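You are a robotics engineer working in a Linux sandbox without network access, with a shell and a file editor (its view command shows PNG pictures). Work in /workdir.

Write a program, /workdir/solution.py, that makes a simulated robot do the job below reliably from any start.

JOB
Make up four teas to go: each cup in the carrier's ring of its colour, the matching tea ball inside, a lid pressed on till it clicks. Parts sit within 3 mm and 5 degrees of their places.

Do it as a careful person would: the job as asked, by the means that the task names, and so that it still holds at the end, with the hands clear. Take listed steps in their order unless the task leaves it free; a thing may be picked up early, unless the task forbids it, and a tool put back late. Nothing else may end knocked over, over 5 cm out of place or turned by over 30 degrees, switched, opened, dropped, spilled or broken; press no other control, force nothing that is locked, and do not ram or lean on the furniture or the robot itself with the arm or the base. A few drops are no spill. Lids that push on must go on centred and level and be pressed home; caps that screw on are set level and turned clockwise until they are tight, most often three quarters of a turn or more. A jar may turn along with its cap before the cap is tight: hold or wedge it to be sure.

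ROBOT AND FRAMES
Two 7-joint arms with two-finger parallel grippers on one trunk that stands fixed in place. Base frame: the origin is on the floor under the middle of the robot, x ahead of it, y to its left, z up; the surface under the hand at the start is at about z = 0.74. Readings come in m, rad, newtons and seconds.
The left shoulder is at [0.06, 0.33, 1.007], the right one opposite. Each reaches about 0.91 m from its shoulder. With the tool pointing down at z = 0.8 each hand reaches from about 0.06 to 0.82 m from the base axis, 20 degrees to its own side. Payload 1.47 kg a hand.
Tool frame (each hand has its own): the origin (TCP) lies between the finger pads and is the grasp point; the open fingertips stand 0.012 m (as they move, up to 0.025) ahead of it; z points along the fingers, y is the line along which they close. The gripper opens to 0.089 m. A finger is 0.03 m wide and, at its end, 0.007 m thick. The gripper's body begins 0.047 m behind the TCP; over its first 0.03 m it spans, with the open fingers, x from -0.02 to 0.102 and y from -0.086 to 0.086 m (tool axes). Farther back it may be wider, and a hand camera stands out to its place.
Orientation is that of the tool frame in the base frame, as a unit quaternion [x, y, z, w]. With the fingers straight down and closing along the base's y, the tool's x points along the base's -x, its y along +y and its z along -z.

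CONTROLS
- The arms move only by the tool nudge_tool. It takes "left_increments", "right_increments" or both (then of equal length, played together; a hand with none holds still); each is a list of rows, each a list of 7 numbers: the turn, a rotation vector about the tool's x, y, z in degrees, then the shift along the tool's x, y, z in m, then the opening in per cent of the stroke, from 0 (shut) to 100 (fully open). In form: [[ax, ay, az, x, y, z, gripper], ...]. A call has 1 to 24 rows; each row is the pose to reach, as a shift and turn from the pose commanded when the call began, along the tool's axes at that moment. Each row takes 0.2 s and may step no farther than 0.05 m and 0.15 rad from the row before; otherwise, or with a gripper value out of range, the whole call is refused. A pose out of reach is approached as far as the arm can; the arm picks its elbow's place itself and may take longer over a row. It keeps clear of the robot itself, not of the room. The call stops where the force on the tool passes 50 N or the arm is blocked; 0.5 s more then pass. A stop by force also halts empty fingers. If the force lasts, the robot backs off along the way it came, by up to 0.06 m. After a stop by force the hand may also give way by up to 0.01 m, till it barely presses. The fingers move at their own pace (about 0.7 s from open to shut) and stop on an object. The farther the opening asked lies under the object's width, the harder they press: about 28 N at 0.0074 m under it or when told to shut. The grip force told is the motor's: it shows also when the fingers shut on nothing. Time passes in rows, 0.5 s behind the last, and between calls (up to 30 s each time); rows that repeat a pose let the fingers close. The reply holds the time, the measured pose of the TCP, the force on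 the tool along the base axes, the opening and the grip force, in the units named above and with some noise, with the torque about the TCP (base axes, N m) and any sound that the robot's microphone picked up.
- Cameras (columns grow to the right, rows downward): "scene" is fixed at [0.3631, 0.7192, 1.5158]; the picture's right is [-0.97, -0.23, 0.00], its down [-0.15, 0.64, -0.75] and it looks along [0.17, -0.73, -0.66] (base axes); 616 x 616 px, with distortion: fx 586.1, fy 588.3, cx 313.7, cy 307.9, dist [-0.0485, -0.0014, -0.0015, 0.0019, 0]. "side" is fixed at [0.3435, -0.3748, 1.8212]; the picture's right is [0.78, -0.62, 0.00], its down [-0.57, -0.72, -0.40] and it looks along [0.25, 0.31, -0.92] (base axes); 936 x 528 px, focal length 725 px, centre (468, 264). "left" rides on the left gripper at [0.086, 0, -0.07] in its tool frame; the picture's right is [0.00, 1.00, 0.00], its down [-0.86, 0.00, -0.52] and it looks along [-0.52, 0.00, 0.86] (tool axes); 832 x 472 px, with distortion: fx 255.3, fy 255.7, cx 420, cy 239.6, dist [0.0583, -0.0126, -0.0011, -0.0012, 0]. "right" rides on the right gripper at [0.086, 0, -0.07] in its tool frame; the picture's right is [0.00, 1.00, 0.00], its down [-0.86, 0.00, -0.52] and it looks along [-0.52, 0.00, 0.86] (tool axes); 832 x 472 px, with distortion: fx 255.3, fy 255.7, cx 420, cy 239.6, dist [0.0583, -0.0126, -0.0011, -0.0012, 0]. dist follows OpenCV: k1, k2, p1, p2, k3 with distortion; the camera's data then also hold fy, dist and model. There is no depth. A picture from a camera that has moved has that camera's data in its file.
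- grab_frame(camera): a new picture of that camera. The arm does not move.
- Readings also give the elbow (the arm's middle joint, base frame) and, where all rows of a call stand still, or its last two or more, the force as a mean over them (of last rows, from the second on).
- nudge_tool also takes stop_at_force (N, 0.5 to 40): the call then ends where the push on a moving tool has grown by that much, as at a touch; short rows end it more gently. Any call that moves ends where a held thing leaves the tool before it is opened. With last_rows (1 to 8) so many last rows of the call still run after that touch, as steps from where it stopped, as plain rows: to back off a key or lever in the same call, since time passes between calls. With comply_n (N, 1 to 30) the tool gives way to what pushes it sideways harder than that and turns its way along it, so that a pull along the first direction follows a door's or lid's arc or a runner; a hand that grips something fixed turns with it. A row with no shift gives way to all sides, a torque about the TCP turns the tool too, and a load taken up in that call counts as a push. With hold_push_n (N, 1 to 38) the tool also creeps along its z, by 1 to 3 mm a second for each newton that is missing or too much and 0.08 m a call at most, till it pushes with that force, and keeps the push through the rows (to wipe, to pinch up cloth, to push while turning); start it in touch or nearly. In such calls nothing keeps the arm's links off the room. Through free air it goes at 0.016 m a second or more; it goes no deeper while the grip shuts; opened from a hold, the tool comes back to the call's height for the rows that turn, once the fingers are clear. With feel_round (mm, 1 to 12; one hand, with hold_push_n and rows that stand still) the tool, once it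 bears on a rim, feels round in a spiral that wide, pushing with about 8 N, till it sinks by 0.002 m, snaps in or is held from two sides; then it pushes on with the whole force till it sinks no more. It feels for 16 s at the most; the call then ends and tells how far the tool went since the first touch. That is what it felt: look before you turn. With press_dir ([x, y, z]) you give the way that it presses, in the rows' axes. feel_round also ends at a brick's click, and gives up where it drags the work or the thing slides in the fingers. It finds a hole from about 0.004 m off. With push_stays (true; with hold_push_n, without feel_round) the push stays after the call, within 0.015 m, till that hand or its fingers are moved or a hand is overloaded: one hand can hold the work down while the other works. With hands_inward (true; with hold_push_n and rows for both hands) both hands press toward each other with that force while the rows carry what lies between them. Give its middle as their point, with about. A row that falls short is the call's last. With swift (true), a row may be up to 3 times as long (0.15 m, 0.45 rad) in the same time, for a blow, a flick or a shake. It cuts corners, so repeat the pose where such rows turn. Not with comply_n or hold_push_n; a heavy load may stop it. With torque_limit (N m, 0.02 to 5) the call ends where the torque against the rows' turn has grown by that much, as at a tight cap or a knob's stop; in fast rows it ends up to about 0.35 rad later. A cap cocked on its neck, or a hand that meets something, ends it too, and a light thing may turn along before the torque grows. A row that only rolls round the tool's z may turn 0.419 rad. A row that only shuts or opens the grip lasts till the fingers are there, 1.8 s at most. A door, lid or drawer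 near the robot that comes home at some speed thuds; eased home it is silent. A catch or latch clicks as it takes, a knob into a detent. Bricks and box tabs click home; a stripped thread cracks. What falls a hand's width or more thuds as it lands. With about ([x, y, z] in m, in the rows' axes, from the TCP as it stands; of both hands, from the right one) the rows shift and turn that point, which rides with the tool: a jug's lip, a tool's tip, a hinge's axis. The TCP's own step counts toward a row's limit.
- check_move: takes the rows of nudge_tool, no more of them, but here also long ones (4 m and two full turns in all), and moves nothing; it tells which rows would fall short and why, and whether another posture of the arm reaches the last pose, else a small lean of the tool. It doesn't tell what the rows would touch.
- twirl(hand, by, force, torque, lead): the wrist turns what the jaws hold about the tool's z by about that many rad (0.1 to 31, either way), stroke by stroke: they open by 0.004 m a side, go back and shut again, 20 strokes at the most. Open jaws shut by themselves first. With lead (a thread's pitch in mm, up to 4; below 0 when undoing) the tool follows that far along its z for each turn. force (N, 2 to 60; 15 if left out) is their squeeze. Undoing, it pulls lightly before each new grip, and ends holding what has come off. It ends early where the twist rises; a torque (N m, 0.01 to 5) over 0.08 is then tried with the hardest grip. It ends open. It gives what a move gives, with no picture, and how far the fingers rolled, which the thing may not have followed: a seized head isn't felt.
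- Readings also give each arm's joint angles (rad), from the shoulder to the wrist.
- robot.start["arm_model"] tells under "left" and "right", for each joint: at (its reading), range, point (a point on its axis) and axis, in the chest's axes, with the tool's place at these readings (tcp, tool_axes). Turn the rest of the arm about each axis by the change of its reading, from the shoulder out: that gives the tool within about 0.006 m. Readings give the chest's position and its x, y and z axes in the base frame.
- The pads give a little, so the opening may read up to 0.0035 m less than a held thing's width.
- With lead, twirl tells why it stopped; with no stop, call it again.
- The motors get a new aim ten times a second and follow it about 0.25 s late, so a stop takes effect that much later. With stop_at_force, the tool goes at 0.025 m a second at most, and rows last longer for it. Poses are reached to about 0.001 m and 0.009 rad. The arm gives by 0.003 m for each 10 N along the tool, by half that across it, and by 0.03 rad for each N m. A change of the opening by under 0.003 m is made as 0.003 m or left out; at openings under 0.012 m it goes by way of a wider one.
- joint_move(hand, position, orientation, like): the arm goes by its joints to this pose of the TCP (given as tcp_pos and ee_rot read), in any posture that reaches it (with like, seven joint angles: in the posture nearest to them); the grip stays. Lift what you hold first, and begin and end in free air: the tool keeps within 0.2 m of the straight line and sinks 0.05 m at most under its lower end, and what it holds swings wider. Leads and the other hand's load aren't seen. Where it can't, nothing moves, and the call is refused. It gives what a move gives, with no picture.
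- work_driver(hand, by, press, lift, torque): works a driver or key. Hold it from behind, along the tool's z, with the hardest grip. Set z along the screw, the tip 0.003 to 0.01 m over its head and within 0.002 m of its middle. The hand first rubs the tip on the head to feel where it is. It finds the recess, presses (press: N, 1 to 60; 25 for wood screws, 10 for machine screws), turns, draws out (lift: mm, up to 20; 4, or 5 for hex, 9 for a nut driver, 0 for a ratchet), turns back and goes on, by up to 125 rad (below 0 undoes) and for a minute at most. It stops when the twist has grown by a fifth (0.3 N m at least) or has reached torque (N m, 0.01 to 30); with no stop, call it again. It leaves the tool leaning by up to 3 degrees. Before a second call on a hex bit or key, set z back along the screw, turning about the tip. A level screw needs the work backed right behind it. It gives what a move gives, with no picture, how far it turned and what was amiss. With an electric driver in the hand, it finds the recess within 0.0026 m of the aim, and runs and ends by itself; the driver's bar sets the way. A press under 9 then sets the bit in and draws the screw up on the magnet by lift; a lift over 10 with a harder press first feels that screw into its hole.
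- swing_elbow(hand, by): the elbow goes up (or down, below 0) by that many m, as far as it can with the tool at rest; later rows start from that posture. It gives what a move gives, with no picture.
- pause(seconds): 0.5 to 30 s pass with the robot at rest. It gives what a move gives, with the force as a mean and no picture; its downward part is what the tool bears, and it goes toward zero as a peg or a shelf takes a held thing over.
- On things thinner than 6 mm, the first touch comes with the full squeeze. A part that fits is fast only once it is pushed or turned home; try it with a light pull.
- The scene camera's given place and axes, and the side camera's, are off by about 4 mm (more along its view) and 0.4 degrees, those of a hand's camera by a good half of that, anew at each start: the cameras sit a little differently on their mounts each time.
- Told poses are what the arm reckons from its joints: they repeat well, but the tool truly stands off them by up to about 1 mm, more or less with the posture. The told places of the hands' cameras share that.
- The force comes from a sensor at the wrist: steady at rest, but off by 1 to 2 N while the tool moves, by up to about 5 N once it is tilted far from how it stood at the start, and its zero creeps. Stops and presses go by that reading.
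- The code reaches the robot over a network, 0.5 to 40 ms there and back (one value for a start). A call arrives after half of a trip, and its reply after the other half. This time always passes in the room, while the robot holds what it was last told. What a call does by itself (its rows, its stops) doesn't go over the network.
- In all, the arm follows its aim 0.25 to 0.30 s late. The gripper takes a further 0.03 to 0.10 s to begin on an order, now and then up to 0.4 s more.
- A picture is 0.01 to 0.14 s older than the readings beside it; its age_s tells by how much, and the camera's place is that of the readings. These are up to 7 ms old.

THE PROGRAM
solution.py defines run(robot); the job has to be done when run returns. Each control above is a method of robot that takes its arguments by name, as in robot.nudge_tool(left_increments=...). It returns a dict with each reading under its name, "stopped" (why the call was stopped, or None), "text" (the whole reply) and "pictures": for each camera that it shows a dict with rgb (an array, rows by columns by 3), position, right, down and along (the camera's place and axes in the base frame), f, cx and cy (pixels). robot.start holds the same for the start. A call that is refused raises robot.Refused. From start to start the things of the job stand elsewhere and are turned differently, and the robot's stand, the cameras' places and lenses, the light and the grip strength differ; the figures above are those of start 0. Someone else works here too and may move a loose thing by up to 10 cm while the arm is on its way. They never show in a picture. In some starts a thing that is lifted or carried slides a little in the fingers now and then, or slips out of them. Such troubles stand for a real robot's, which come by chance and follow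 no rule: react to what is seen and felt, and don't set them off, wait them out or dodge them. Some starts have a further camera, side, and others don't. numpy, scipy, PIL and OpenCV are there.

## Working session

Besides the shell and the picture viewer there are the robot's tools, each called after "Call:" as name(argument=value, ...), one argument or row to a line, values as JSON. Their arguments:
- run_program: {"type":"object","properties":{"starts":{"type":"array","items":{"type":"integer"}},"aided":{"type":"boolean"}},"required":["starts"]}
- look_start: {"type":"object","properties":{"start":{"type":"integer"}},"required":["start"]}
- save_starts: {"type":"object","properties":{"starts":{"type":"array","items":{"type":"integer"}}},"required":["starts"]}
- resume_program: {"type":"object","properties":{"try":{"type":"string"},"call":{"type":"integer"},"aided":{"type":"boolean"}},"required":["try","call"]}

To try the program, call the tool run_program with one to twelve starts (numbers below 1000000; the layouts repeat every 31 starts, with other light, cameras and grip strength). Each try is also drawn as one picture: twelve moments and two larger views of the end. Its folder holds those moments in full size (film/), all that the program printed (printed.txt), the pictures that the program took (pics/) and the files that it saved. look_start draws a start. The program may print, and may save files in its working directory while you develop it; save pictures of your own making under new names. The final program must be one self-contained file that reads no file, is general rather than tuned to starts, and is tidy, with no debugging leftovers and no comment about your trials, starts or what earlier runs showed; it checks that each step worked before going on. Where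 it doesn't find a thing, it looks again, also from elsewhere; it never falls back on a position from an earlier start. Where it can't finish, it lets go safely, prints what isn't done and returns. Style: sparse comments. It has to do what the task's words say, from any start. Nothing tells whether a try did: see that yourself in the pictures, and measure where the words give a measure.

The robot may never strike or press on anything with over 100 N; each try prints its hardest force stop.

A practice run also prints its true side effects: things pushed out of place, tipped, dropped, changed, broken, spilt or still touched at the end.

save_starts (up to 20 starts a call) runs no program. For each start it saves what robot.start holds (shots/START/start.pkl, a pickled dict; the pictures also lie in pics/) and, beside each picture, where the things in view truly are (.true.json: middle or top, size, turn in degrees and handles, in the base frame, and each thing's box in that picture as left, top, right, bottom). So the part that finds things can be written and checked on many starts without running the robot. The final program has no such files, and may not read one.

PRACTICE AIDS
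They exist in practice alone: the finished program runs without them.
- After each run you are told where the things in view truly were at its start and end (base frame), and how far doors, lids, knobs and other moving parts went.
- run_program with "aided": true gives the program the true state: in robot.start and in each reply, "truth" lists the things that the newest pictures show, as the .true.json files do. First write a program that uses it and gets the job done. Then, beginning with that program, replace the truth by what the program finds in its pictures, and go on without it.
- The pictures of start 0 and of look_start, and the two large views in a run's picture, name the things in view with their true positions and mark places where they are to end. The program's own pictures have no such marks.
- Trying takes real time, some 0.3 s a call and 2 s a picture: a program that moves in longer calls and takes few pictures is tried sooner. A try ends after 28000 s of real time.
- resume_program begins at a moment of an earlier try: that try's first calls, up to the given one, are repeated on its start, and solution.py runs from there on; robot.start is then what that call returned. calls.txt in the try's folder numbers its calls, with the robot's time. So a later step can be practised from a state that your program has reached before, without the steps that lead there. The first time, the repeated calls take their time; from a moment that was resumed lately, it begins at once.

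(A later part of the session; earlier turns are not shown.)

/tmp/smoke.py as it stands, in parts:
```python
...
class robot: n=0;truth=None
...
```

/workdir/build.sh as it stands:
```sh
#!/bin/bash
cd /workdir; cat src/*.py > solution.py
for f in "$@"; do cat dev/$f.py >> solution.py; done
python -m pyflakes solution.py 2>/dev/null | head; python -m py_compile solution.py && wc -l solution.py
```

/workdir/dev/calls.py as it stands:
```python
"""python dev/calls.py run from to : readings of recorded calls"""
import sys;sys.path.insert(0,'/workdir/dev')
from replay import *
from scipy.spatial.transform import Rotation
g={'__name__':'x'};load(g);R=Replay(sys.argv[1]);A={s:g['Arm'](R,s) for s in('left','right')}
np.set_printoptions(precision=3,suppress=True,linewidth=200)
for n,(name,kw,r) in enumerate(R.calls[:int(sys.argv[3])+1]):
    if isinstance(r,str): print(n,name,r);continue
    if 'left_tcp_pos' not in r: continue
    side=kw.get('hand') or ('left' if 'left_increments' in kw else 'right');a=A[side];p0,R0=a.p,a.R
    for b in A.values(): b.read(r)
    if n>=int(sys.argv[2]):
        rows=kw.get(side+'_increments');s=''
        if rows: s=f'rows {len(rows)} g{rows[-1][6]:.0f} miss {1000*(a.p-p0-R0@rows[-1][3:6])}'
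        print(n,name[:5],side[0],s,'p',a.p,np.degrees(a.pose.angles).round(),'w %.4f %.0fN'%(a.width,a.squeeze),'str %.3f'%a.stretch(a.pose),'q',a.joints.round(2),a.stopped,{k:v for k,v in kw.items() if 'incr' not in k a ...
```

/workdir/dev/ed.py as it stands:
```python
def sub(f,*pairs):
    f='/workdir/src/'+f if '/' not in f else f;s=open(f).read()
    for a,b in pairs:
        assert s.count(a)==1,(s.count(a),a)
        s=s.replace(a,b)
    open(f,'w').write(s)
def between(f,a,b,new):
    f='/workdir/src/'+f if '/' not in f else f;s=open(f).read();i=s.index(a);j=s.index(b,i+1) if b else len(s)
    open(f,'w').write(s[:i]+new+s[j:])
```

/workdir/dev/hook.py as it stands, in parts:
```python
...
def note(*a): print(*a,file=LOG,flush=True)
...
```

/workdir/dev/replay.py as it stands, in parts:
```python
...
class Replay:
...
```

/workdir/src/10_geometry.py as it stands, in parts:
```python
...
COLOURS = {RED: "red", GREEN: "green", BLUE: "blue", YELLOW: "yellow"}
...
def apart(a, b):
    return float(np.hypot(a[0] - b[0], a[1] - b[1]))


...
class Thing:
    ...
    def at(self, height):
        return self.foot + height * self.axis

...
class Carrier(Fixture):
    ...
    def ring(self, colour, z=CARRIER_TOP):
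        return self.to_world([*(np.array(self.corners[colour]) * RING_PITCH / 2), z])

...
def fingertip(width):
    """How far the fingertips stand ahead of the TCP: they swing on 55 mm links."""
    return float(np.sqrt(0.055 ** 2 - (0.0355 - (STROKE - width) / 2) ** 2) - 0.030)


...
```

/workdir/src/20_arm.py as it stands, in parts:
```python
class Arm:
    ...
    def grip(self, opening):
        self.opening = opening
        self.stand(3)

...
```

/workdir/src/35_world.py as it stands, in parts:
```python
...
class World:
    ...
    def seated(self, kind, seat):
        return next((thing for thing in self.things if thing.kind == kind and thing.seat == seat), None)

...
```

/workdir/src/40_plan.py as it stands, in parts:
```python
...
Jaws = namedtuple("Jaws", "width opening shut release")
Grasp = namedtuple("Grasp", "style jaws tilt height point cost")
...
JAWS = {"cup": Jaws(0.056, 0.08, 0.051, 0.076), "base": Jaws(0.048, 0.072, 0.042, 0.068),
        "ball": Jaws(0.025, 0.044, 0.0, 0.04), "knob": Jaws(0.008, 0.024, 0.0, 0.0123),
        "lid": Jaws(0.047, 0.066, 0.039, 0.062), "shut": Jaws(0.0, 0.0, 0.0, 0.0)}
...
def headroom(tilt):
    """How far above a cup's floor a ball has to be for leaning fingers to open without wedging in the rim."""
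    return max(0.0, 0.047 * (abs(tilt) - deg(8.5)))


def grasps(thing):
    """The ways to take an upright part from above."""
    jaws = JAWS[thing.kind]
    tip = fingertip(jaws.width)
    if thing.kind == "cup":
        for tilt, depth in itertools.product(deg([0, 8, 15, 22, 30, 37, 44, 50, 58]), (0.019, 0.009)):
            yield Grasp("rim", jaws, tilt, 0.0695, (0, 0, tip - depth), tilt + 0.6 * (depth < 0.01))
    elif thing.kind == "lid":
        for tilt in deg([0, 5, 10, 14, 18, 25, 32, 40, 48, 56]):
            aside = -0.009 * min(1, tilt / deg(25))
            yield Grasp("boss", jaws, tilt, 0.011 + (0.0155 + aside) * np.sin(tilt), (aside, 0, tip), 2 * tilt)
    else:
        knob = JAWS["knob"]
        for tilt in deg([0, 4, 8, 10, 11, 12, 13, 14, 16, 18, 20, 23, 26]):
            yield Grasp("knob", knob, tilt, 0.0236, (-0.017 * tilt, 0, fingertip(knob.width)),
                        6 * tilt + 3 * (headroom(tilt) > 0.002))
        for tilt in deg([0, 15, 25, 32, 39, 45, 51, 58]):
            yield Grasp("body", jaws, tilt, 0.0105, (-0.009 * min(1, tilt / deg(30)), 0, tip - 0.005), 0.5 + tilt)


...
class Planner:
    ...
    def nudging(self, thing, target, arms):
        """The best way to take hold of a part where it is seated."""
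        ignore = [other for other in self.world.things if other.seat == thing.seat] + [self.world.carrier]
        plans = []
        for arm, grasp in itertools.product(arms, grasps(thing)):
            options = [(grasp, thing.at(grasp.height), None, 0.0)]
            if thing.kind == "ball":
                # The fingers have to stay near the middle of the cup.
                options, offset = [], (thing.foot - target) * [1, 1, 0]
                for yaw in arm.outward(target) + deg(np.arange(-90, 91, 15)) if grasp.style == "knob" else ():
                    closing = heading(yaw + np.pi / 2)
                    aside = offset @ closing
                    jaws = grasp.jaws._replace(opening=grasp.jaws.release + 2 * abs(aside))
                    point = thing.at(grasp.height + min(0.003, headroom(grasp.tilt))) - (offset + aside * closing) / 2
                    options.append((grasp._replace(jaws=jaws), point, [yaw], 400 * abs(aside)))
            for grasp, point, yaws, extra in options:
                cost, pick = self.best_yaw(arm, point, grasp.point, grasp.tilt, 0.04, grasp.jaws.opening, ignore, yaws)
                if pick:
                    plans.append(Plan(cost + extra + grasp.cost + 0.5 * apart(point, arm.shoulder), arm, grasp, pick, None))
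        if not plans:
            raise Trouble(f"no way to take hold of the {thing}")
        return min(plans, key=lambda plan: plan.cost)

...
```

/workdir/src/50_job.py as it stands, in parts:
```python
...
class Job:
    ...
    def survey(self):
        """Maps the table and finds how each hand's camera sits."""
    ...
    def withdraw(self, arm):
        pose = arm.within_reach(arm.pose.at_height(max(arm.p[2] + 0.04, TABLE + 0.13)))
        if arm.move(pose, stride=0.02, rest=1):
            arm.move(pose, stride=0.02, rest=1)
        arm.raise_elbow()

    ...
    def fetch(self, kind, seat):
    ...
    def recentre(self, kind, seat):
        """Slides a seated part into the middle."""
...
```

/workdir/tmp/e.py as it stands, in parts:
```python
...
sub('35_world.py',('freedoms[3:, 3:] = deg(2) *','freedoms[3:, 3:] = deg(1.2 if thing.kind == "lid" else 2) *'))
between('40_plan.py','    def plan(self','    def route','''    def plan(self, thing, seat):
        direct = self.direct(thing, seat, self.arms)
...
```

```bash
cd /workdir && cp solution.py tmp/sol_hook.py && python - <<'E'
import sys;sys.path.insert(0,'dev')
from replay import *
R=Replay('runs/025_start197')
calls=[(n,k) for n,k,r in R.calls[134:142]]
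open('solution.py','w').write('CALLS='+repr(calls)+'''
def show(robot,tag,r):
    T=robot.grab_frame(camera='right').get('truth') or []
    T=T+(robot.grab_frame(camera='scene').get('truth') or [])
    d={t['name']:(t['centre'],t['tilt']) for t in T if 'yellow' in t['name'] or 'carrier' in t['name']}
    print(tag,r['right_tcp_pos'],r['right_contact_force'],r['right_gripper_width'],d)
def run(robot):
    show(robot,'start',robot.start)
    for i,(n,k) in enumerate(CALLS):
        show(robot,134+i,getattr(robot,n)(**k))
''')
E
```

```text
(no output)
```

Call:
resume_program(
  try="025_start197",
  call=133,
  aided=true,
)

```text
start 197: the program ran to its end; ended at 221 s after 26 calls; force stops 0; side effects: none; picture: runs/026_start197/film.png
truly, at the start (base frame, m): red cup middle [0.582, -0.42, 0.776], turned 41.0 degrees; red tea ball middle [0.617, 0.363, 0.754], turned -37.0 degrees; yellow cup middle [0.744, 0.232, 0.776], turned 81.0 degrees; yellow tea ball middle [0.498, -0.063, 0.754], turned -55.0 degrees; green cup middle [0.656, -0.147, 0.776], turned 120.0 degrees; green tea ball middle [0.721, 0.302, 0.754], turned 42.0 degrees; blue cup middle [0.426, 0.094, 0.776], turned -87.0 degrees; blue tea ball middle [0.42, -0.257, 0.754], turned -23.0 degrees; cup lid middle [0.509, 0.337, 0.751], turned 135.0 degrees; cup lid middle [0.606, -0.274, 0.751], turned 163.0 degrees; cup lid middle [0.744, 0.454, 0.751], turned -5.0 degrees; cup lid middle [0.845, -0.246, 0.751], turned 33.0 degrees; cup carrier middle [0.705, 0.05, 0.758], turned -90.0 degrees
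truly, at the end (base frame, m): red cup middle [0.753, 0.099, 0.78], turned 82.0 degrees; red tea ball middle [0.754, 0.099, 0.763], turned -28.0 degrees; yellow cup middle [0.752, 0.001, 0.78], turned 52.0 degrees; yellow tea ball middle [0.752, 0.0, 0.763], turned -39.0 degrees; green cup middle [0.657, 0.097, 0.78], turned 139.0 degrees; green tea ball middle [0.721, 0.302, 0.754], turned 42.0 degrees; blue cup middle [0.657, 0.001, 0.78], turned -98.0 degrees; blue tea ball middle [0.42, -0.257, 0.754], turned -23.0 degrees; cup lid middle [0.509, 0.337, 0.751], turned 135.0 degrees; cup lid middle [0.606, -0.274, 0.751], turned 163.0 degrees; cup lid middle [0.744, 0.454, 0.751], turned -5.0 degrees; cup lid middle [0.845, -0.246, 0.751], turned 33.0 degrees; cup carrier middle [0.705, 0.049, 0.758], turned -90.0 degrees; leaflet middle [1.036, 0.07, 0.873], turned -88.0 degrees
start [0.7476, -0.0008, 0.8759] [-0.2, -0.2, 0.1] 0.0076 {'yellow cup': ([0.752, 0.001, 0.78], 0), 'yellow tea ball': ([0.75, 0.001, 0.842], 1), 'cup carrier': ([0.705, 0.049, 0.758], 0)}
134 [0.7482, -0.0015, 0.8719] [-0.1, 0.0, 0.2] 0.0076 {'yellow cup': ([0.752, 0.001, 0.78], 0), 'yellow tea ball': ([0.75, 0.0, 0.838], 1), 'cup carrier': ([0.705, 0.049, 0.758], 0)}
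135 [0.7505, -0.0012, 0.8117] [0.0, -0.5, 0.1] 0.0076 {'yellow cup': ([0.752, 0.001, 0.78], 0), 'yellow tea ball': ([0.752, 0.0, 0.778], 1), 'cup carrier': ([0.705, 0.049, 0.758], 0)}
136 [0.7506, -0.0008, 0.8096] [0.3, 0.0, -0.1] 0.0076 {'yellow cup': ([0.752, 0.001, 0.78], 0), 'yellow tea ball': ([0.752, 0.001, 0.776], 1), 'cup carrier': ([0.705, 0.049, 0.758], 0)}
137 [0.7507, -0.0008, 0.8098] [0.1, -0.3, 0.2] 0.0076 {'yellow cup': ([0.752, 0.001, 0.78], 0), 'yellow tea ball': ([0.752, 0.001, 0.776], 1), 'cup carrier': ([0.705, 0.049, 0.758], 0)}
138 [0.7504, -0.0011, 0.8014] [0.0, -0.3, 0.2] 0.0076 {'yellow cup': ([0.752, 0.001, 0.78], 0), 'yellow tea ball': ([0.752, 0.0, 0.768], 1), 'cup carrier': ([0.705, 0.049, 0.758], 0)}
139 [0.7503, -0.001, 0.8011] [0.3, -0.2, 0.1] 0.0122 {'yellow cup': ([0.752, 0.0, 0.781], 2), 'yellow tea ball': ([0.752, 0.0, 0.764], 2), 'cup carrier': ([0.705, 0.049, 0.758], 0)}
140 [0.7478, -0.0024, 0.8691] [-0.1, -0.1, 0.2] 0.0122 {'yellow cup': ([0.752, 0.001, 0.78], 0), 'yellow tea ball': ([0.752, 0.0, 0.763], 0), 'cup carrier': ([0.705, 0.049, 0.758], 0)}
141 [0.7019, -0.0304, 0.8969] [0.1, -0.4, 0.3] 0.0889 {'yellow cup': ([0.752, 0.001, 0.78], 0), 'yellow tea ball': ([0.752, 0.0, 0.763], 0), 'cup carrier': ([0.705, 0.049, 0.758], 0)}
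```

```bash
cd /workdir && cp tmp/sol_hook.py solution.py; ls runs/026_start197/pics | grep png | tr '\n' ' '; python - <<'E'
import glob,numpy as np
from PIL import Image
F=[f for f in sorted(glob.glob('runs/026_start197/pics/*right.png')) if '/000_' not in f]
print(F)
ims=[np.array(Image.open(f).convert('RGB'))[120:472,220:620] for f in F[5:7]]
Image.fromarray(np.hstack(ims)).resize((1600,704),Image.LANCZOS).save('tmp/v.png')
E
```

```text
162_right.png 163_right.png 164_scene.png 166_right.png 167_scene.png 169_right.png 170_scene.png 172_right.png 173_scene.png 175_right.png 176_scene.png 178_right.png 179_scene.png 181_right.png 182_scene.png 184_right.png 185_scene.png 187_right.png 188_scene.png ['runs/026_start197/pics/162_right.png', 'runs/026_start197/pics/163_right.png', 'runs/026_start197/pics/166_right.png', 'runs/026_start197/pics/169_right.png', 'runs/026_start197/pics/172_right.png', 'runs/026_start197/pics/175_right.png', 'runs/026_start197/pics/178_right.png', 'runs/026_start197/pics/181_right.png', 'runs/026_start197/pics/184_right.png', 'runs/026_start197/pics/187_right.png']
```

View /workdir/tmp/v.png

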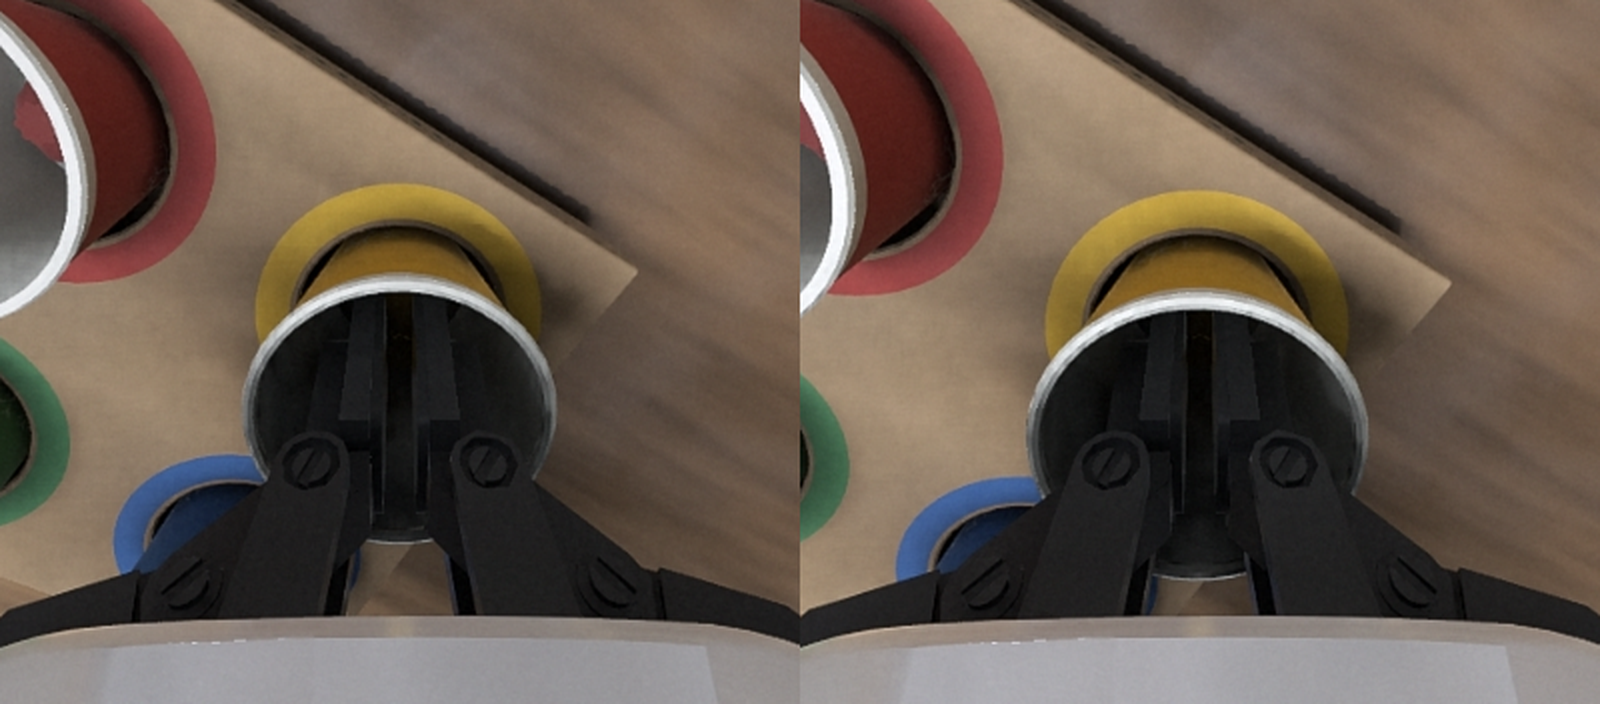

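```bash
cd /workdir && python - <<'E'
import glob,numpy as np
from PIL import Image
F=[f for f in sorted(glob.glob('runs/026_start197/pics/*right.png')) if '/000_' not in f]
ims=[np.array(Image.open(f).convert('RGB'))[200:440,300:540] for f in F[6:8]]
g=[(255*(i/255.)**0.6).astype(np.uint8) for i in ims]
mix=np.stack([g[0][...,1],g[1][...,1],g[1][...,1]],-1)
Image.fromarray(np.hstack(g+[mix])).resize((1800,600),Image.LANCZOS).save('tmp/v.png')
E
```

```text
(no output)
```

View /workdir/tmp/v.png

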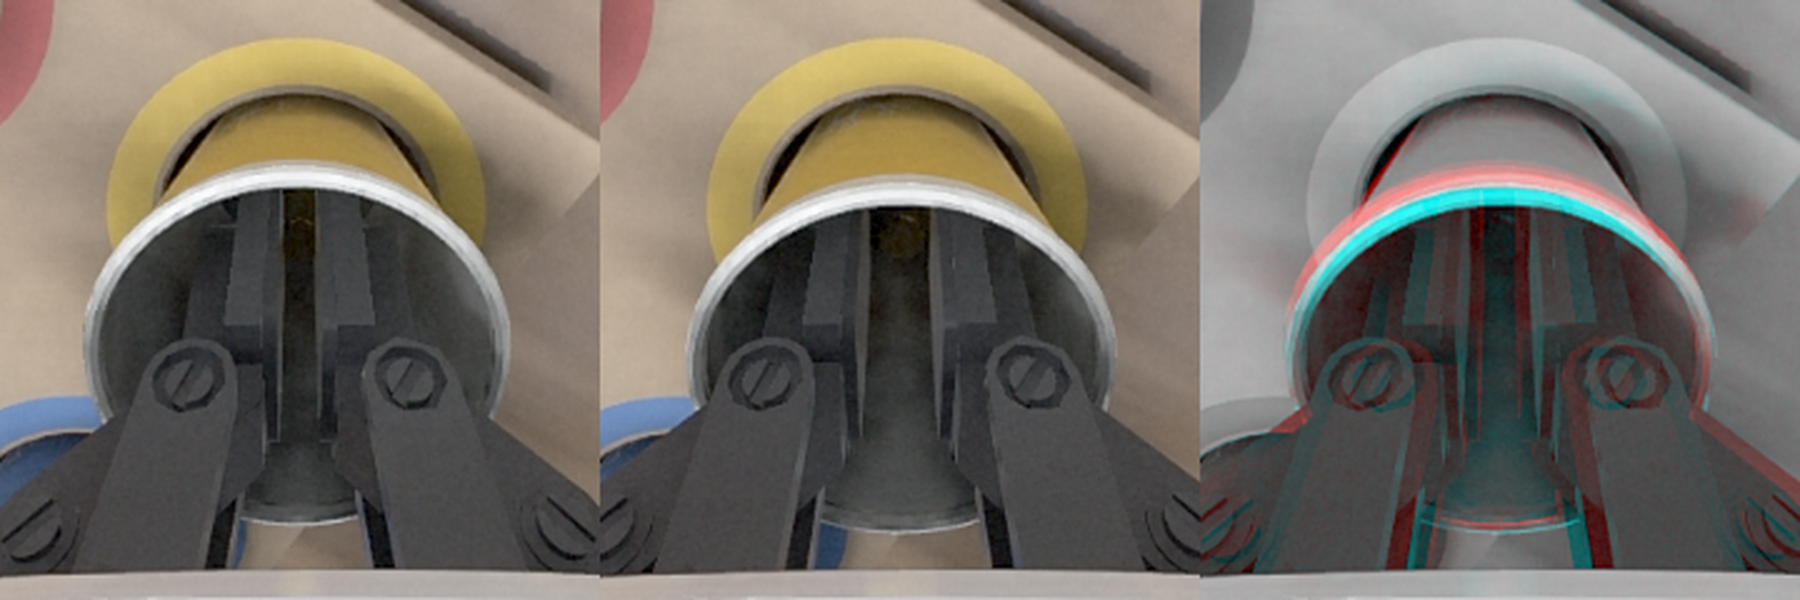

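```bash
cd /workdir && python - <<'E'
import sys;sys.path.insert(0,'dev')
from ed import *
sub('40_plan.py',("Jaws(0.008, 0.024, 0.0, 0.0123)","Jaws(0.008, 0.024, 0.0, 0.0112)"),
("""            yield Grasp("knob", knob, tilt, 0.0236, (-0.017 * tilt, 0, fingertip(knob.width)),
""","""            yield Grasp("knob", knob, tilt, 0.0236 + min(0.0014, headroom(tilt)), (-0.021 * tilt, 0, fingertip(knob.width)),
"""),
("""opening=grasp.jaws.release + 2 * abs(aside))""","opening=0.012 + 2 * abs(aside))"),
("thing.at(grasp.height + min(0.003, headroom(grasp.tilt)))","thing.at(grasp.height + min(0.0016, headroom(grasp.tilt)))"))
E
cat > dev/x_far.py <<'E'


def _far(robot):
    job=Job(robot);job.survey();W=job.world
    seat=max(COLOURS,key=lambda c:min(apart(W.carrier.ring(c),a.shoulder) for a in job.arms))
    while not W.seated('cup',seat): job.fetch('cup',seat)
    def show(tag,arm):
        T=robot.grab_frame(camera=arm.side).get('truth') or []
        note('   TRUE',tag,arm.width,{t['name'][-4:]:(t['centre'],t['tilt']) for t in T if COLOURS[seat] in t['name']})
    def let_go(arm):
        show('before',arm);arm.grip(arm.held.grasp.jaws.release);arm.held=None;show('open',arm);job.withdraw(arm)
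    job.let_go=let_go
    while not W.seated('ball',seat): job.fetch('ball',seat)
    W.seated('ball',seat).tolerance=0;job.done.clear()
    g=globals();g['TOLERATED']=0
    try: job.recentre('ball',seat)
    except Trouble: pass
_run=_far
E
./build.sh hook x_far
```

```text
1798 solution.py
```

Call:
run_program(
  starts=[166,104,197,228,259,99,161,192],
  aided=true,
)

```text
start 166: the program ran to its end; ended at 140 s after 88 calls; force stops 0; side effects: none; picture: runs/027_start166/film.png
truly, at the start (base frame, m): red cup middle [0.582, -0.42, 0.776], turned 41.0 degrees; red tea ball middle [0.617, 0.363, 0.754], turned -37.0 degrees; yellow cup middle [0.744, 0.232, 0.776], turned 81.0 degrees; yellow tea ball middle [0.498, -0.063, 0.754], turned -55.0 degrees; green cup middle [0.656, -0.147, 0.776], turned 120.0 degrees; green tea ball middle [0.721, 0.302, 0.754], turned 42.0 degrees; blue cup middle [0.426, 0.094, 0.776], turned -87.0 degrees; blue tea ball middle [0.42, -0.257, 0.754], turned -23.0 degrees; cup lid middle [0.509, 0.337, 0.751], turned 135.0 degrees; cup lid middle [0.606, -0.274, 0.751], turned 163.0 degrees; cup lid middle [0.744, 0.454, 0.751], turned -5.0 degrees; cup lid middle [0.845, -0.246, 0.751], turned 33.0 degrees; cup carrier middle [0.705, 0.05, 0.758], turned -90.0 degrees
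truly, at the end (base frame, m): red cup middle [0.582, -0.42, 0.776], turned 41.0 degrees; red tea ball middle [0.617, 0.363, 0.754], turned -37.0 degrees; yellow cup middle [0.757, 0.003, 0.78], turned 77.0 degrees; yellow tea ball middle [0.756, 0.004, 0.763], turned -49.0 degrees; green cup middle [0.656, -0.147, 0.776], turned 120.0 degrees; green tea ball middle [0.721, 0.302, 0.754], turned 42.0 degrees; blue cup middle [0.426, 0.094, 0.776], turned -87.0 degrees; blue tea ball middle [0.42, -0.257, 0.754], turned -23.0 degrees; cup lid middle [0.509, 0.337, 0.751], turned 135.0 degrees; cup lid middle [0.606, -0.274, 0.751], turned 163.0 degrees; cup lid middle [0.744, 0.454, 0.751], turned -5.0 degrees; cup lid middle [0.845, -0.246, 0.751], turned 33.0 degrees; cup carrier middle [0.707, 0.051, 0.758], turned -90.0 degrees; leaflet middle [1.036, 0.07, 0.873], turned -88.0 degrees

start 104: the program ran to its end; ended at 137 s after 80 calls; force stops 0; side effects: togo ball yellow is still touched; picture: runs/027_start104/film.png
truly, at the start (base frame, m): red cup middle [0.582, -0.42, 0.776], turned 41.0 degrees; red tea ball middle [0.617, 0.363, 0.754], turned -37.0 degrees; yellow cup middle [0.744, 0.232, 0.776], turned 81.0 degrees; yellow tea ball middle [0.498, -0.063, 0.754], turned -55.0 degrees; green cup middle [0.656, -0.147, 0.776], turned 120.0 degrees; green tea ball middle [0.721, 0.302, 0.754], turned 42.0 degrees; blue cup middle [0.426, 0.094, 0.776], turned -87.0 degrees; blue tea ball middle [0.42, -0.257, 0.754], turned -23.0 degrees; cup lid middle [0.509, 0.337, 0.751], turned 135.0 degrees; cup lid middle [0.606, -0.274, 0.751], turned 163.0 degrees; cup lid middle [0.744, 0.454, 0.751], turned -5.0 degrees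; cup lid middle [0.845, -0.246, 0.751], turned 33.0 degrees
truly, at the end (base frame, m): red cup middle [0.582, -0.42, 0.776], turned 41.0 degrees; red tea ball middle [0.617, 0.363, 0.754], turned -37.0 degrees; yellow cup middle [0.753, 0.002, 0.78], turned 82.0 degrees; yellow tea ball middle [0.755, 0.007, 0.764], turned -68.0 degrees; green cup middle [0.656, -0.147, 0.776], turned 120.0 degrees; green tea ball middle [0.721, 0.302, 0.754], turned 42.0 degrees; blue cup middle [0.426, 0.094, 0.776], turned -87.0 degrees; blue tea ball middle [0.42, -0.257, 0.754], turned -23.0 degrees; cup lid middle [0.509, 0.337, 0.751], turned 135.0 degrees; cup lid middle [0.606, -0.274, 0.751], turned 163.0 degrees; cup lid middle [0.744, 0.454, 0.751], turned -5.0 degrees; cup lid middle [0.845, -0.246, 0.751], turned 33.0 degrees; cup carrier middle [0.705, 0.05, 0.758], turned -90.0 degrees; leaflet middle [1.036, 0.07, 0.873], turned -88.0 degrees

start 197: the program ran to its end; ended at 112 s after 69 calls; force stops 0; side effects: togo ball yellow is still touched; picture: runs/027_start197/film.png
truly, at the start (base frame, m): red cup middle [0.582, -0.42, 0.776], turned 41.0 degrees; red tea ball middle [0.617, 0.363, 0.754], turned -37.0 degrees; yellow cup middle [0.744, 0.232, 0.776], turned 81.0 degrees; yellow tea ball middle [0.498, -0.063, 0.754], turned -55.0 degrees; green cup middle [0.656, -0.147, 0.776], turned 120.0 degrees; green tea ball middle [0.721, 0.302, 0.754], turned 42.0 degrees; blue cup middle [0.426, 0.094, 0.776], turned -87.0 degrees; blue tea ball middle [0.42, -0.257, 0.754], turned -23.0 degrees; cup lid middle [0.509, 0.337, 0.751], turned 135.0 degrees; cup lid middle [0.606, -0.274, 0.751], turned 163.0 degrees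; cup lid middle [0.744, 0.454, 0.751], turned -5.0 degrees; cup lid middle [0.845, -0.246, 0.751], turned 33.0 degrees; cup carrier middle [0.705, 0.05, 0.758], turned -90.0 degrees
truly, at the end (base frame, m): red cup middle [0.582, -0.42, 0.776], turned 41.0 degrees; red tea ball middle [0.617, 0.363, 0.754], turned -37.0 degrees; yellow cup middle [0.752, 0.002, 0.78], turned 69.0 degrees; yellow tea ball middle [0.75, 0.005, 0.764], turned -49.0 degrees; green cup middle [0.656, -0.147, 0.776], turned 120.0 degrees; green tea ball middle [0.721, 0.302, 0.754], turned 42.0 degrees; blue cup middle [0.426, 0.094, 0.776], turned -87.0 degrees; blue tea ball middle [0.42, -0.257, 0.754], turned -23.0 degrees; cup lid middle [0.509, 0.337, 0.751], turned 135.0 degrees; cup lid middle [0.606, -0.274, 0.751], turned 163.0 degrees; cup lid middle [0.744, 0.454, 0.751], turned -5.0 degrees; cup lid middle [0.845, -0.246, 0.751], turned 33.0 degrees; cup carrier middle [0.705, 0.05, 0.758], turned -90.0 degrees; leaflet middle [1.036, 0.07, 0.873], turned -88.0 degrees

start 228: the program ran to its end; ended at 128 s after 79 calls; force stops 0; side effects: none; picture: runs/027_start228/film.png
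truly, at the start (base frame, m): red cup middle [0.582, -0.42, 0.776], turned 41.0 degrees; red tea ball middle [0.617, 0.363, 0.754], turned -37.0 degrees; yellow cup middle [0.744, 0.232, 0.776], turned 81.0 degrees; yellow tea ball middle [0.498, -0.063, 0.754], turned -55.0 degrees; green cup middle [0.656, -0.147, 0.776], turned 120.0 degrees; green tea ball middle [0.721, 0.302, 0.754], turned 42.0 degrees; blue cup middle [0.426, 0.094, 0.776], turned -87.0 degrees; blue tea ball middle [0.42, -0.257, 0.754], turned -23.0 degrees; cup lid middle [0.509, 0.337, 0.751], turned 135.0 degrees; cup lid middle [0.606, -0.274, 0.751], turned 163.0 degrees; cup lid middle [0.744, 0.454, 0.751], turned -5.0 degrees; cup lid middle [0.845, -0.246, 0.751], turned 33.0 degrees; cup carrier middle [0.705, 0.05, 0.758], turned -90.0 degrees
truly, at the end (base frame, m): red cup middle [0.582, -0.42, 0.776], turned 41.0 degrees; red tea ball middle [0.617, 0.363, 0.754], turned -37.0 degrees; yellow cup middle [0.754, 0.002, 0.78], turned 72.0 degrees; yellow tea ball middle [0.753, 0.003, 0.763], turned -52.0 degrees; green cup middle [0.656, -0.147, 0.776], turned 120.0 degrees; green tea ball middle [0.721, 0.302, 0.754], turned 42.0 degrees; blue cup middle [0.426, 0.094, 0.776], turned -87.0 degrees; blue tea ball middle [0.42, -0.257, 0.754], turned -23.0 degrees; cup lid middle [0.509, 0.337, 0.751], turned 135.0 degrees; cup lid middle [0.606, -0.274, 0.751], turned 163.0 degrees; cup lid middle [0.744, 0.454, 0.751], turned -5.0 degrees; cup lid middle [0.845, -0.246, 0.751], turned 33.0 degrees; cup carrier middle [0.705, 0.05, 0.758], turned -90.0 degrees; leaflet middle [1.036, 0.07, 0.873], turned -88.0 degrees

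start 259: the program ran to its end; ended at 119 s after 71 calls; force stops 0; side effects: togo ball yellow is still touched; picture: runs/027_start259/film.png
truly, at the start (base frame, m): red cup middle [0.582, -0.42, 0.776], turned 41.0 degrees; red tea ball middle [0.617, 0.363, 0.754], turned -37.0 degrees; yellow cup middle [0.744, 0.232, 0.776], turned 81.0 degrees; yellow tea ball middle [0.498, -0.063, 0.754], turned -55.0 degrees; green cup middle [0.656, -0.147, 0.776], turned 120.0 degrees; green tea ball middle [0.721, 0.302, 0.754], turned 42.0 degrees; blue cup middle [0.426, 0.094, 0.776], turned -87.0 degrees; blue tea ball middle [0.42, -0.257, 0.754], turned -23.0 degrees; cup lid middle [0.509, 0.337, 0.751], turned 135.0 degrees; cup lid middle [0.606, -0.274, 0.751], turned 163.0 degrees; cup lid middle [0.744, 0.454, 0.751], turned -5.0 degrees; cup lid middle [0.845, -0.246, 0.751], turned 33.0 degrees; cup carrier middle [0.705, 0.05, 0.758], turned -90.0 degrees
truly, at the end (base frame, m): red cup middle [0.582, -0.42, 0.776], turned 41.0 degrees; red tea ball middle [0.617, 0.363, 0.754], turned -37.0 degrees; yellow cup middle [0.754, 0.002, 0.78], turned 70.0 degrees; yellow tea ball middle [0.752, -0.001, 0.764], turned -41.0 degrees; green cup middle [0.656, -0.147, 0.776], turned 120.0 degrees; green tea ball middle [0.721, 0.302, 0.754], turned 42.0 degrees; blue cup middle [0.426, 0.094, 0.776], turned -87.0 degrees; blue tea ball middle [0.42, -0.257, 0.754], turned -23.0 degrees; cup lid middle [0.509, 0.337, 0.751], turned 135.0 degrees; cup lid middle [0.606, -0.274, 0.751], turned 163.0 degrees; cup lid middle [0.744, 0.454, 0.751], turned -5.0 degrees; cup lid middle [0.845, -0.246, 0.751], turned 33.0 degrees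; cup carrier middle [0.705, 0.05, 0.758], turned -90.0 degrees; leaflet middle [1.036, 0.07, 0.873], turned -88.0 degrees

start 99: the program ran to its end; ended at 113 s after 75 calls; force stops 0; side effects: none; picture: runs/027_start99/film.png
truly, at the start (base frame, m): red cup middle [0.609, -0.176, 0.776], turned 59.0 degrees; red tea ball middle [0.529, 0.076, 0.754], turned 90.0 degrees; yellow cup middle [0.741, 0.385, 0.776], turned -124.0 degrees; yellow tea ball middle [0.568, 0.023, 0.754], turned -125.0 degrees; green cup middle [0.733, -0.142, 0.776], turned -160.0 degrees; green tea ball middle [0.542, 0.121, 0.754], turned 91.0 degrees; blue cup middle [0.75, 0.508, 0.776], turned -66.0 degrees; blue tea ball middle [0.81, -0.356, 0.754], turned 11.0 degrees; cup lid middle [0.627, 0.271, 0.751], turned -16.0 degrees; cup lid middle [0.661, -0.292, 0.751], turned 9.0 degrees; cup lid middle [0.822, 0.27, 0.751], turned -52.0 degrees; cup lid middle [0.884, -0.261, 0.751], turned 101.0 degrees
truly, at the end (base frame, m): red cup middle [0.609, -0.176, 0.776], turned 59.0 degrees; red tea ball middle [0.529, 0.076, 0.754], turned 90.0 degrees; yellow cup middle [0.754, 0.001, 0.78], turned -149.0 degrees; yellow tea ball middle [0.753, 0.002, 0.763], turned -134.0 degrees; green cup middle [0.733, -0.142, 0.776], turned -160.0 degrees; green tea ball middle [0.542, 0.121, 0.754], turned 91.0 degrees; blue cup middle [0.75, 0.508, 0.776], turned -66.0 degrees; blue tea ball middle [0.81, -0.356, 0.754], turned 11.0 degrees; cup lid middle [0.627, 0.271, 0.751], turned -16.0 degrees; cup lid middle [0.661, -0.292, 0.751], turned 9.0 degrees; cup lid middle [0.822, 0.27, 0.751], turned -52.0 degrees; cup lid middle [0.884, -0.261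, 0.751], turned 101.0 degrees; cup carrier middle [0.705, 0.05, 0.758], turned -90.0 degrees; leaflet middle [1.022, 0.015, 0.873], turned -88.0 degrees

start 161: the program ran to its end; ended at 115 s after 68 calls; force stops 0; side effects: togo ball yellow is still touched; togo cup yellow is still touched; picture: runs/027_start161/film.png
truly, at the start (base frame, m): red cup middle [0.609, -0.176, 0.776], turned 59.0 degrees; red tea ball middle [0.529, 0.076, 0.754], turned 90.0 degrees; yellow cup middle [0.741, 0.385, 0.776], turned -124.0 degrees; yellow tea ball middle [0.568, 0.023, 0.754], turned -125.0 degrees; green cup middle [0.733, -0.142, 0.776], turned -160.0 degrees; green tea ball middle [0.542, 0.121, 0.754], turned 91.0 degrees; blue cup middle [0.75, 0.508, 0.776], turned -66.0 degrees; blue tea ball middle [0.81, -0.356, 0.754], turned 11.0 degrees; cup lid middle [0.627, 0.271, 0.751], turned -16.0 degrees; cup lid middle [0.661, -0.292, 0.751], turned 9.0 degrees; cup lid middle [0.822, 0.27, 0.751], turned -52.0 degrees; cup lid middle [0.884, -0.261, 0.751], turned 101.0 degrees
truly, at the end (base frame, m): red cup middle [0.609, -0.176, 0.776], turned 59.0 degrees; red tea ball middle [0.529, 0.076, 0.754], turned 90.0 degrees; yellow cup middle [0.754, 0.003, 0.78], turned -148.0 degrees; yellow tea ball middle [0.758, 0.0, 0.764], turned -130.0 degrees; green cup middle [0.733, -0.142, 0.776], turned -160.0 degrees; green tea ball middle [0.542, 0.121, 0.754], turned 91.0 degrees; blue cup middle [0.75, 0.508, 0.776], turned -66.0 degrees; blue tea ball middle [0.81, -0.356, 0.754], turned 11.0 degrees; cup lid middle [0.627, 0.271, 0.751], turned -16.0 degrees; cup lid middle [0.661, -0.292, 0.751], turned 9.0 degrees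; cup lid middle [0.822, 0.27, 0.751], turned -52.0 degrees; cup lid middle [0.884, -0.261, 0.751], turned 101.0 degrees; cup carrier middle [0.705, 0.05, 0.758], turned -90.0 degrees; leaflet middle [1.022, 0.015, 0.873], turned -88.0 degrees

start 192: the program ran to its end; ended at 116 s after 73 calls; force stops 0; side effects: none; picture: runs/027_start192/film.png
truly, at the start (base frame, m): red cup middle [0.609, -0.176, 0.776], turned 59.0 degrees; red tea ball middle [0.529, 0.076, 0.754], turned 90.0 degrees; yellow cup middle [0.741, 0.385, 0.776], turned -124.0 degrees; yellow tea ball middle [0.568, 0.023, 0.754], turned -125.0 degrees; green cup middle [0.733, -0.142, 0.776], turned -160.0 degrees; green tea ball middle [0.542, 0.121, 0.754], turned 91.0 degrees; blue cup middle [0.75, 0.508, 0.776], turned -66.0 degrees; blue tea ball middle [0.81, -0.356, 0.754], turned 11.0 degrees; cup lid middle [0.627, 0.271, 0.751], turned -16.0 degrees; cup lid middle [0.661, -0.292, 0.751], turned 9.0 degrees; cup lid middle [0.822, 0.27, 0.751], turned -52.0 degrees; cup lid middle [0.884, -0.261, 0.751], turned 101.0 degrees; cup carrier middle [0.705, 0.05, 0.758], turned -90.0 degrees
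truly, at the end (base frame, m): red cup middle [0.609, -0.176, 0.776], turned 59.0 degrees; red tea ball middle [0.529, 0.076, 0.754], turned 90.0 degrees; yellow cup middle [0.754, 0.002, 0.78], turned -146.0 degrees; yellow tea ball middle [0.755, 0.002, 0.763], turned -129.0 degrees; green cup middle [0.733, -0.142, 0.776], turned -160.0 degrees; green tea ball middle [0.542, 0.121, 0.754], turned 91.0 degrees; blue cup middle [0.75, 0.508, 0.776], turned -66.0 degrees; blue tea ball middle [0.81, -0.356, 0.754], turned 11.0 degrees; cup lid middle [0.627, 0.271, 0.751], turned -16.0 degrees; cup lid middle [0.661, -0.292, 0.751], turned 9.0 degrees; cup lid middle [0.822, 0.27, 0.751], turned -52.0 degrees; cup lid middle [0.884, -0.261, 0.751], turned 101.0 degrees; cup carrier middle [0.705, 0.05, 0.758], turned -90.0 degrees; leaflet middle [1.022, 0.015, 0.873], turned -88.0 degrees
```

```bash
cd /workdir && python dev/ballerr.py runs/027_* 2>/dev/null | grep runs; for r in runs/027_*; do echo "== $r"; sed -n '/FETCH ball/,$p' $r/log.txt | grep -E "TRUE|TROUBLE|inspect|CRASH" | cut -c1-150 | sed 's/ n=444 car//'; done
```

```text
runs/027_start104 right [12.   0.7 -0.6  0.1 -0.5  0.6 -0.1]
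runs/027_start161 left [12.  -0.3  1.6  0.  -0.1 -0.4  1.7]
runs/027_start166 left [12.  -0.1 -1.   1.5 -0.7 -1.5 -0.3]
runs/027_start192 left [12.  -1.1  0.   0.4  0.1 -1.5 -0.1]
runs/027_start197 right [12.  -0.6 -0.1 -0.2 -0.1 -0.4 -0. ]
runs/027_start228 right [12.   1.1 -0.6  0.3 -0.1  0.9 -0.5]
runs/027_start259 right [12.   0.2 -1.2  0.1 -0.3  0.1 -0.9]
runs/027_start99 left [12.   1.2 -0.6  0.9 -0.6  0.2 -0. ]
== runs/027_start104
   TRUE before 0.0081 {' cup': ([0.753, 0.002, 0.78], 0), 'ball': ([0.754, 0.002, 0.766], 1)}
   TRUE open 0.0116 {' cup': ([0.753, 0.002, 0.78], 0), 'ball': ([0.754, 0.002, 0.764], 0)}
    #74 inspect r(-0.2 0.4) cup off[0.2 -0.4] err[0.2 -0.3] ball off[0.8 -0.2] err[-0.1 -0.2]
    #76 inspect r(-0.2 0.4) cup off[-0.0 -0.2] err[0.1 -0.1] ball off[0.7 -0.0] err[-0.2 0.0]
TROUBLE the fingers shut beside the yellow ball call 80
== runs/027_start161
   TRUE before 0.008 {' cup': ([0.752, 0.003, 0.78], 0), 'ball': ([0.753, 0.003, 0.767], 0)}
   TRUE open 0.0116 {' cup': ([0.752, 0.003, 0.78], 0), 'ball': ([0.753, 0.004, 0.763], 0)}
    #61 inspect l(-0.5 1.5) ball off[-0.1 1.8] err[0.1 -0.0] cup off[-0.5 0.1] err[0.7 -0.7]
    #64 inspect r(0.6 -0.6) ball off[-0.2 2.0] err[-0.1 0.1] cup off[-0.7 0.4] err[0.4 -0.5]
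TROUBLE the fingers shut beside the yellow ball call 68
== runs/027_start166
   TRUE before 0.0076 {' cup': ([0.753, 0.004, 0.78], 0), 'ball': ([0.752, 0.004, 0.766], 1)}
   TRUE open 0.0112 {' cup': ([0.754, 0.003, 0.78], 0), 'ball': ([0.752, 0.003, 0.764], 0)}
    #74 inspect l(1.1 0.5) cup off[1.0 0.4] err[0.0 -0.6] ball off[-0.5 0.8] err[-0.5 -0.2]
    #76 inspect l(0.9 0.1) cup off[1.1 0.4] err[0.1 -0.6] ball off[-0.6 0.8] err[-0.5 -0.2]
   TRUE before 0.0081 {' cup': ([0.755, 0.003, 0.78], 0), 'ball': ([0.755, 0.004, 0.764], 0)}
   TRUE open 0.0112 {' cup': ([0.757, 0.003, 0.78], 0), 'ball': ([0.756, 0.004, 0.764], 0)}
    #88 inspect l(0.4 -0.3) cup off[1.9 0.1] err[0.3 0.5] ball off[0.8 1.1] err[0.1 0.5]
== runs/027_start192
   TRUE before 0.0076 {' cup': ([0.753, 0.002, 0.78], 0), 'ball': ([0.752, 0.002, 0.766], 1)}
   TRUE open 0.0112 {' cup': ([0.753, 0.002, 0.78], 0), 'ball': ([0.752, 0.003, 0.765], 1)}
    #59 inspect l(0.1 -0.1) ball off[-1.4 0.6] err[-0.4 -0.4] cup off[0.0 0.0] err[-0.0 0.0]
    #61 inspect l(0.0 0.1) ball off[-1.4 0.5] err[-0.4 -0.5] cup off[-0.0 0.0] err[-0.1 -0.0]
   TRUE before 0.0076 {' cup': ([0.753, 0.002, 0.78], 0), 'ball': ([0.754, 0.002, 0.764], 0)}
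   TRUE open 0.0108 {' cup': ([0.754, 0.002, 0.78], 0), 'ball': ([0.755, 0.002, 0.763], 0)}
    #73 inspect l(-0.2 -0.0) ball off[1.6 -0.3] err[-0.4 -0.3] cup off[0.9 -0.3] err[-0.1 -0.3]
== runs/027_start197
   TRUE before 0.0079 {' cup': ([0.752, 0.002, 0.78], 0), 'ball': ([0.752, 0.002, 0.766], 0)}
   TRUE open 0.0115 {' cup': ([0.752, 0.002, 0.78], 0), 'ball': ([0.752, 0.002, 0.763], 0)}
    #63 inspect r(0.6 -0.3) cup off[-0.9 -0.2] err[0.1 -0.3] ball off[-1.3 -0.4] err[-0.3 -0.4]
    #65 inspect r(0.2 -0.2) cup off[-0.9 -0.2] err[0.1 -0.2] ball off[-1.3 -0.4] err[-0.3 -0.4]
TROUBLE the fingers shut beside the yellow ball call 69
== runs/027_start228
   TRUE before 0.008 {' cup': ([0.754, 0.002, 0.78], 0), 'ball': ([0.755, 0.002, 0.766], 0)}
   TRUE open 0.0116 {' cup': ([0.754, 0.002, 0.78], 0), 'ball': ([0.755, 0.002, 0.763], 0)}
    #64 inspect r(-0.1 0.6) cup off[0.8 -0.3] err[-0.3 -0.4] ball off[1.8 -0.4] err[-0.3 -0.5]
    #67 inspect l(0.0 1.0) cup off[0.5 -0.2] err[-0.6 -0.3] ball off[1.7 -0.4] err[-0.4 -0.5]
   TRUE before 0.008 {' cup': ([0.754, 0.001, 0.78], 0), 'ball': ([0.754, 0.002, 0.764], 1)}
   TRUE open 0.0112 {' cup': ([0.753, 0.002, 0.78], 1), 'ball': ([0.753, 0.003, 0.764], 1)}
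    #79 inspect l(-0.2 1.0) cup off[0.6 -0.0] err[-0.5 -0.1] ball off[0.0 1.0] err[-0.1 -0.2]
== runs/027_start259
   TRUE before 0.0076 {' cup': ([0.753, 0.003, 0.78], 0), 'ball': ([0.754, 0.002, 0.766], 1)}
   TRUE open 0.0118 {' cup': ([0.753, 0.002, 0.78], 0), 'ball': ([0.754, 0.002, 0.763], 0)}
    #64 inspect r(0.3 0.2) cup off[0.3 0.2] err[0.4 0.2] ball off[0.8 -0.6] err[-0.1 -0.5]
    #67 inspect l(-0.6 1.0) cup off[0.3 0.2] err[0.2 0.2] ball off[0.8 -0.5] err[-0.3 -0.6]
TROUBLE the fingers shut beside the yellow ball call 71
== runs/027_start99
   TRUE before 0.0076 {' cup': ([0.752, 0.003, 0.78], 0), 'ball': ([0.753, 0.003, 0.766], 1)}
   TRUE open 0.0116 {' cup': ([0.753, 0.002, 0.78], 0), 'ball': ([0.753, 0.002, 0.763], 0)}
    #63 inspect l(0.5 0.5) ball off[-0.0 -0.1] err[-0.2 -0.3] cup off[-0.2 -0.0] err[-0.4 -0.2]
    #65 inspect l(0.5 0.3) ball off[-0.1 0.0] err[-0.3 -0.1] cup off[-0.3 0.1] err[-0.4 -0.0]
   TRUE before 0.0076 {' cup': ([0.753, 0.002, 0.78], 0), 'ball': ([0.753, 0.002, 0.764], 0)}
   TRUE open 0.0112 {' cup': ([0.753, 0.002, 0.78], 1), 'ball': ([0.753, 0.002, 0.764], 1)}
    #75 inspect l(0.3 0.4) ball off[0.1 -0.9] err[0.0 -1.0] cup off[0.7 -1.0] err[-0.5 -0.2]
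```

```bash
cd /workdir && for a in "104 77 80" "197 66 69" "161 65 68" "259 68 71" "166 77 79" "228 68 70" "192 62 64" "99 66 68"; do set -- $a; echo $1; python dev/calls.py runs/027_start$1 $2 $3 | cut -c1-175 | sed 's/q \[[^]]*\]//' | tail -n +2 | head -2; done; python - <<'E'
import glob,numpy as np
from PIL import Image
F=sorted(glob.glob('runs/027_start197/pics/*right.png'))
print(F[-12:])
E
```

```text
104
78 nudge r rows 4 g14 miss [-0.373  0.03   1.178] p [0.752 0.002 0.802] [191.  13.  -0.] w 0.0119 0N str 0.640  None {'stop_at_for
79 nudge r rows 3 g0 miss [-0.1  0.2  0.4] p [0.752 0.002 0.802] [190.  13.  -0.] w 0.0000 22N str 0.640  stopped in row 3 (right 
197
67 nudge r rows 4 g14 miss [-0.24   0.205  0.841] p [0.751 0.001 0.802] [205.  12.   0.] w 0.0122 0N str 0.641  None {'stop_at_for
68 nudge r rows 3 g0 miss [ 0.2 -0.7  1.3] p [0.751 0.001 0.803] [206.  12.   0.] w 0.0000 22N str 0.640  None 
161
66 nudge r rows 4 g16 miss [ 0.171 -0.628  0.578] p [0.753 0.001 0.801] [221.  13.   0.] w 0.0137 0N str 0.640  None {'stop_at_for
67 nudge r rows 3 g0 miss [-0.1  0.1  0.5] p [0.753 0.001 0.802] [221.  13.   0.] w 0.0000 22N str 0.640  None 
259
69 nudge l rows 4 g14 miss [0.021 0.183 0.778] p [0.752 0.004 0.802] [140.  13.  -0.] w 0.0125 0N str 0.639  None {'stop_at_force'
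70 nudge l rows 3 g0 miss [ 0.3 -0.4  1. ] p [0.753 0.003 0.803] [140.  13.  -0.] w 0.0000 22N str 0.639  None 
166
78 nudge l rows 5 g14 miss [ 0.621  0.041 -0.022] p [0.754 0.003 0.801] [170.  13.   0.] w 0.0115 0N str 0.639  None {'stop_at_for
79 nudge l rows 3 g0 miss [0. 0. 0.] p [0.754 0.003 0.801] [170.  13.   0.] w 0.0081 28N str 0.639  None 
228
69 nudge l rows 5 g14 miss [ 0.302  0.084 -0.022] p [0.753 0.003 0.801] [170.  13.  -0.] w 0.0116 0N str 0.639  None {'stop_at_for
70 nudge l rows 3 g0 miss [-0.3 -0.4 -0.1] p [0.753 0.002 0.801] [170.  13.  -0.] w 0.0080 28N str 0.639  None 
192
63 nudge l rows 5 g14 miss [ 0.455  0.289 -1.159] p [0.752 0.003 0.8  ] [155.  12.  -0.] w 0.0125 0N str 0.640  None {'stop_at_for
64 nudge l rows 3 g0 miss [-0.1 -0.6  0.6] p [0.752 0.002 0.8  ] [155.  12.  -0.] w 0.0076 12N str 0.640  None 
99
67 nudge l rows 5 g14 miss [-0.043 -0.182 -0.359] p [0.752 0.002 0.8  ] [154.  12.  -0.] w 0.0120 0N str 0.641  None {'stop_at_for
68 nudge l rows 3 g0 miss [-0.1  0.  -0.1] p [0.752 0.002 0.8  ] [154.  12.  -0.] w 0.0076 28N str 0.641  None 
['runs/027_start197/pics/009_right.png', 'runs/027_start197/pics/023_right.png', 'runs/027_start197/pics/026_right.png', 'runs/027_start197/pics/028_right.png', 'runs/027_start197/pics/031_right.png', 'runs/027_start197/pics/057_right.png', 'runs/027_start197/pics/061_right.png', 'runs/027_start197/pics/066_right.png', 'runs/027_start197/pics/073_right.png', 'runs/027_start197/pics/075_right.png', 'runs/027_start197/pics/079_right.png', 'runs/027_start197/pics/081_right.png']
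```

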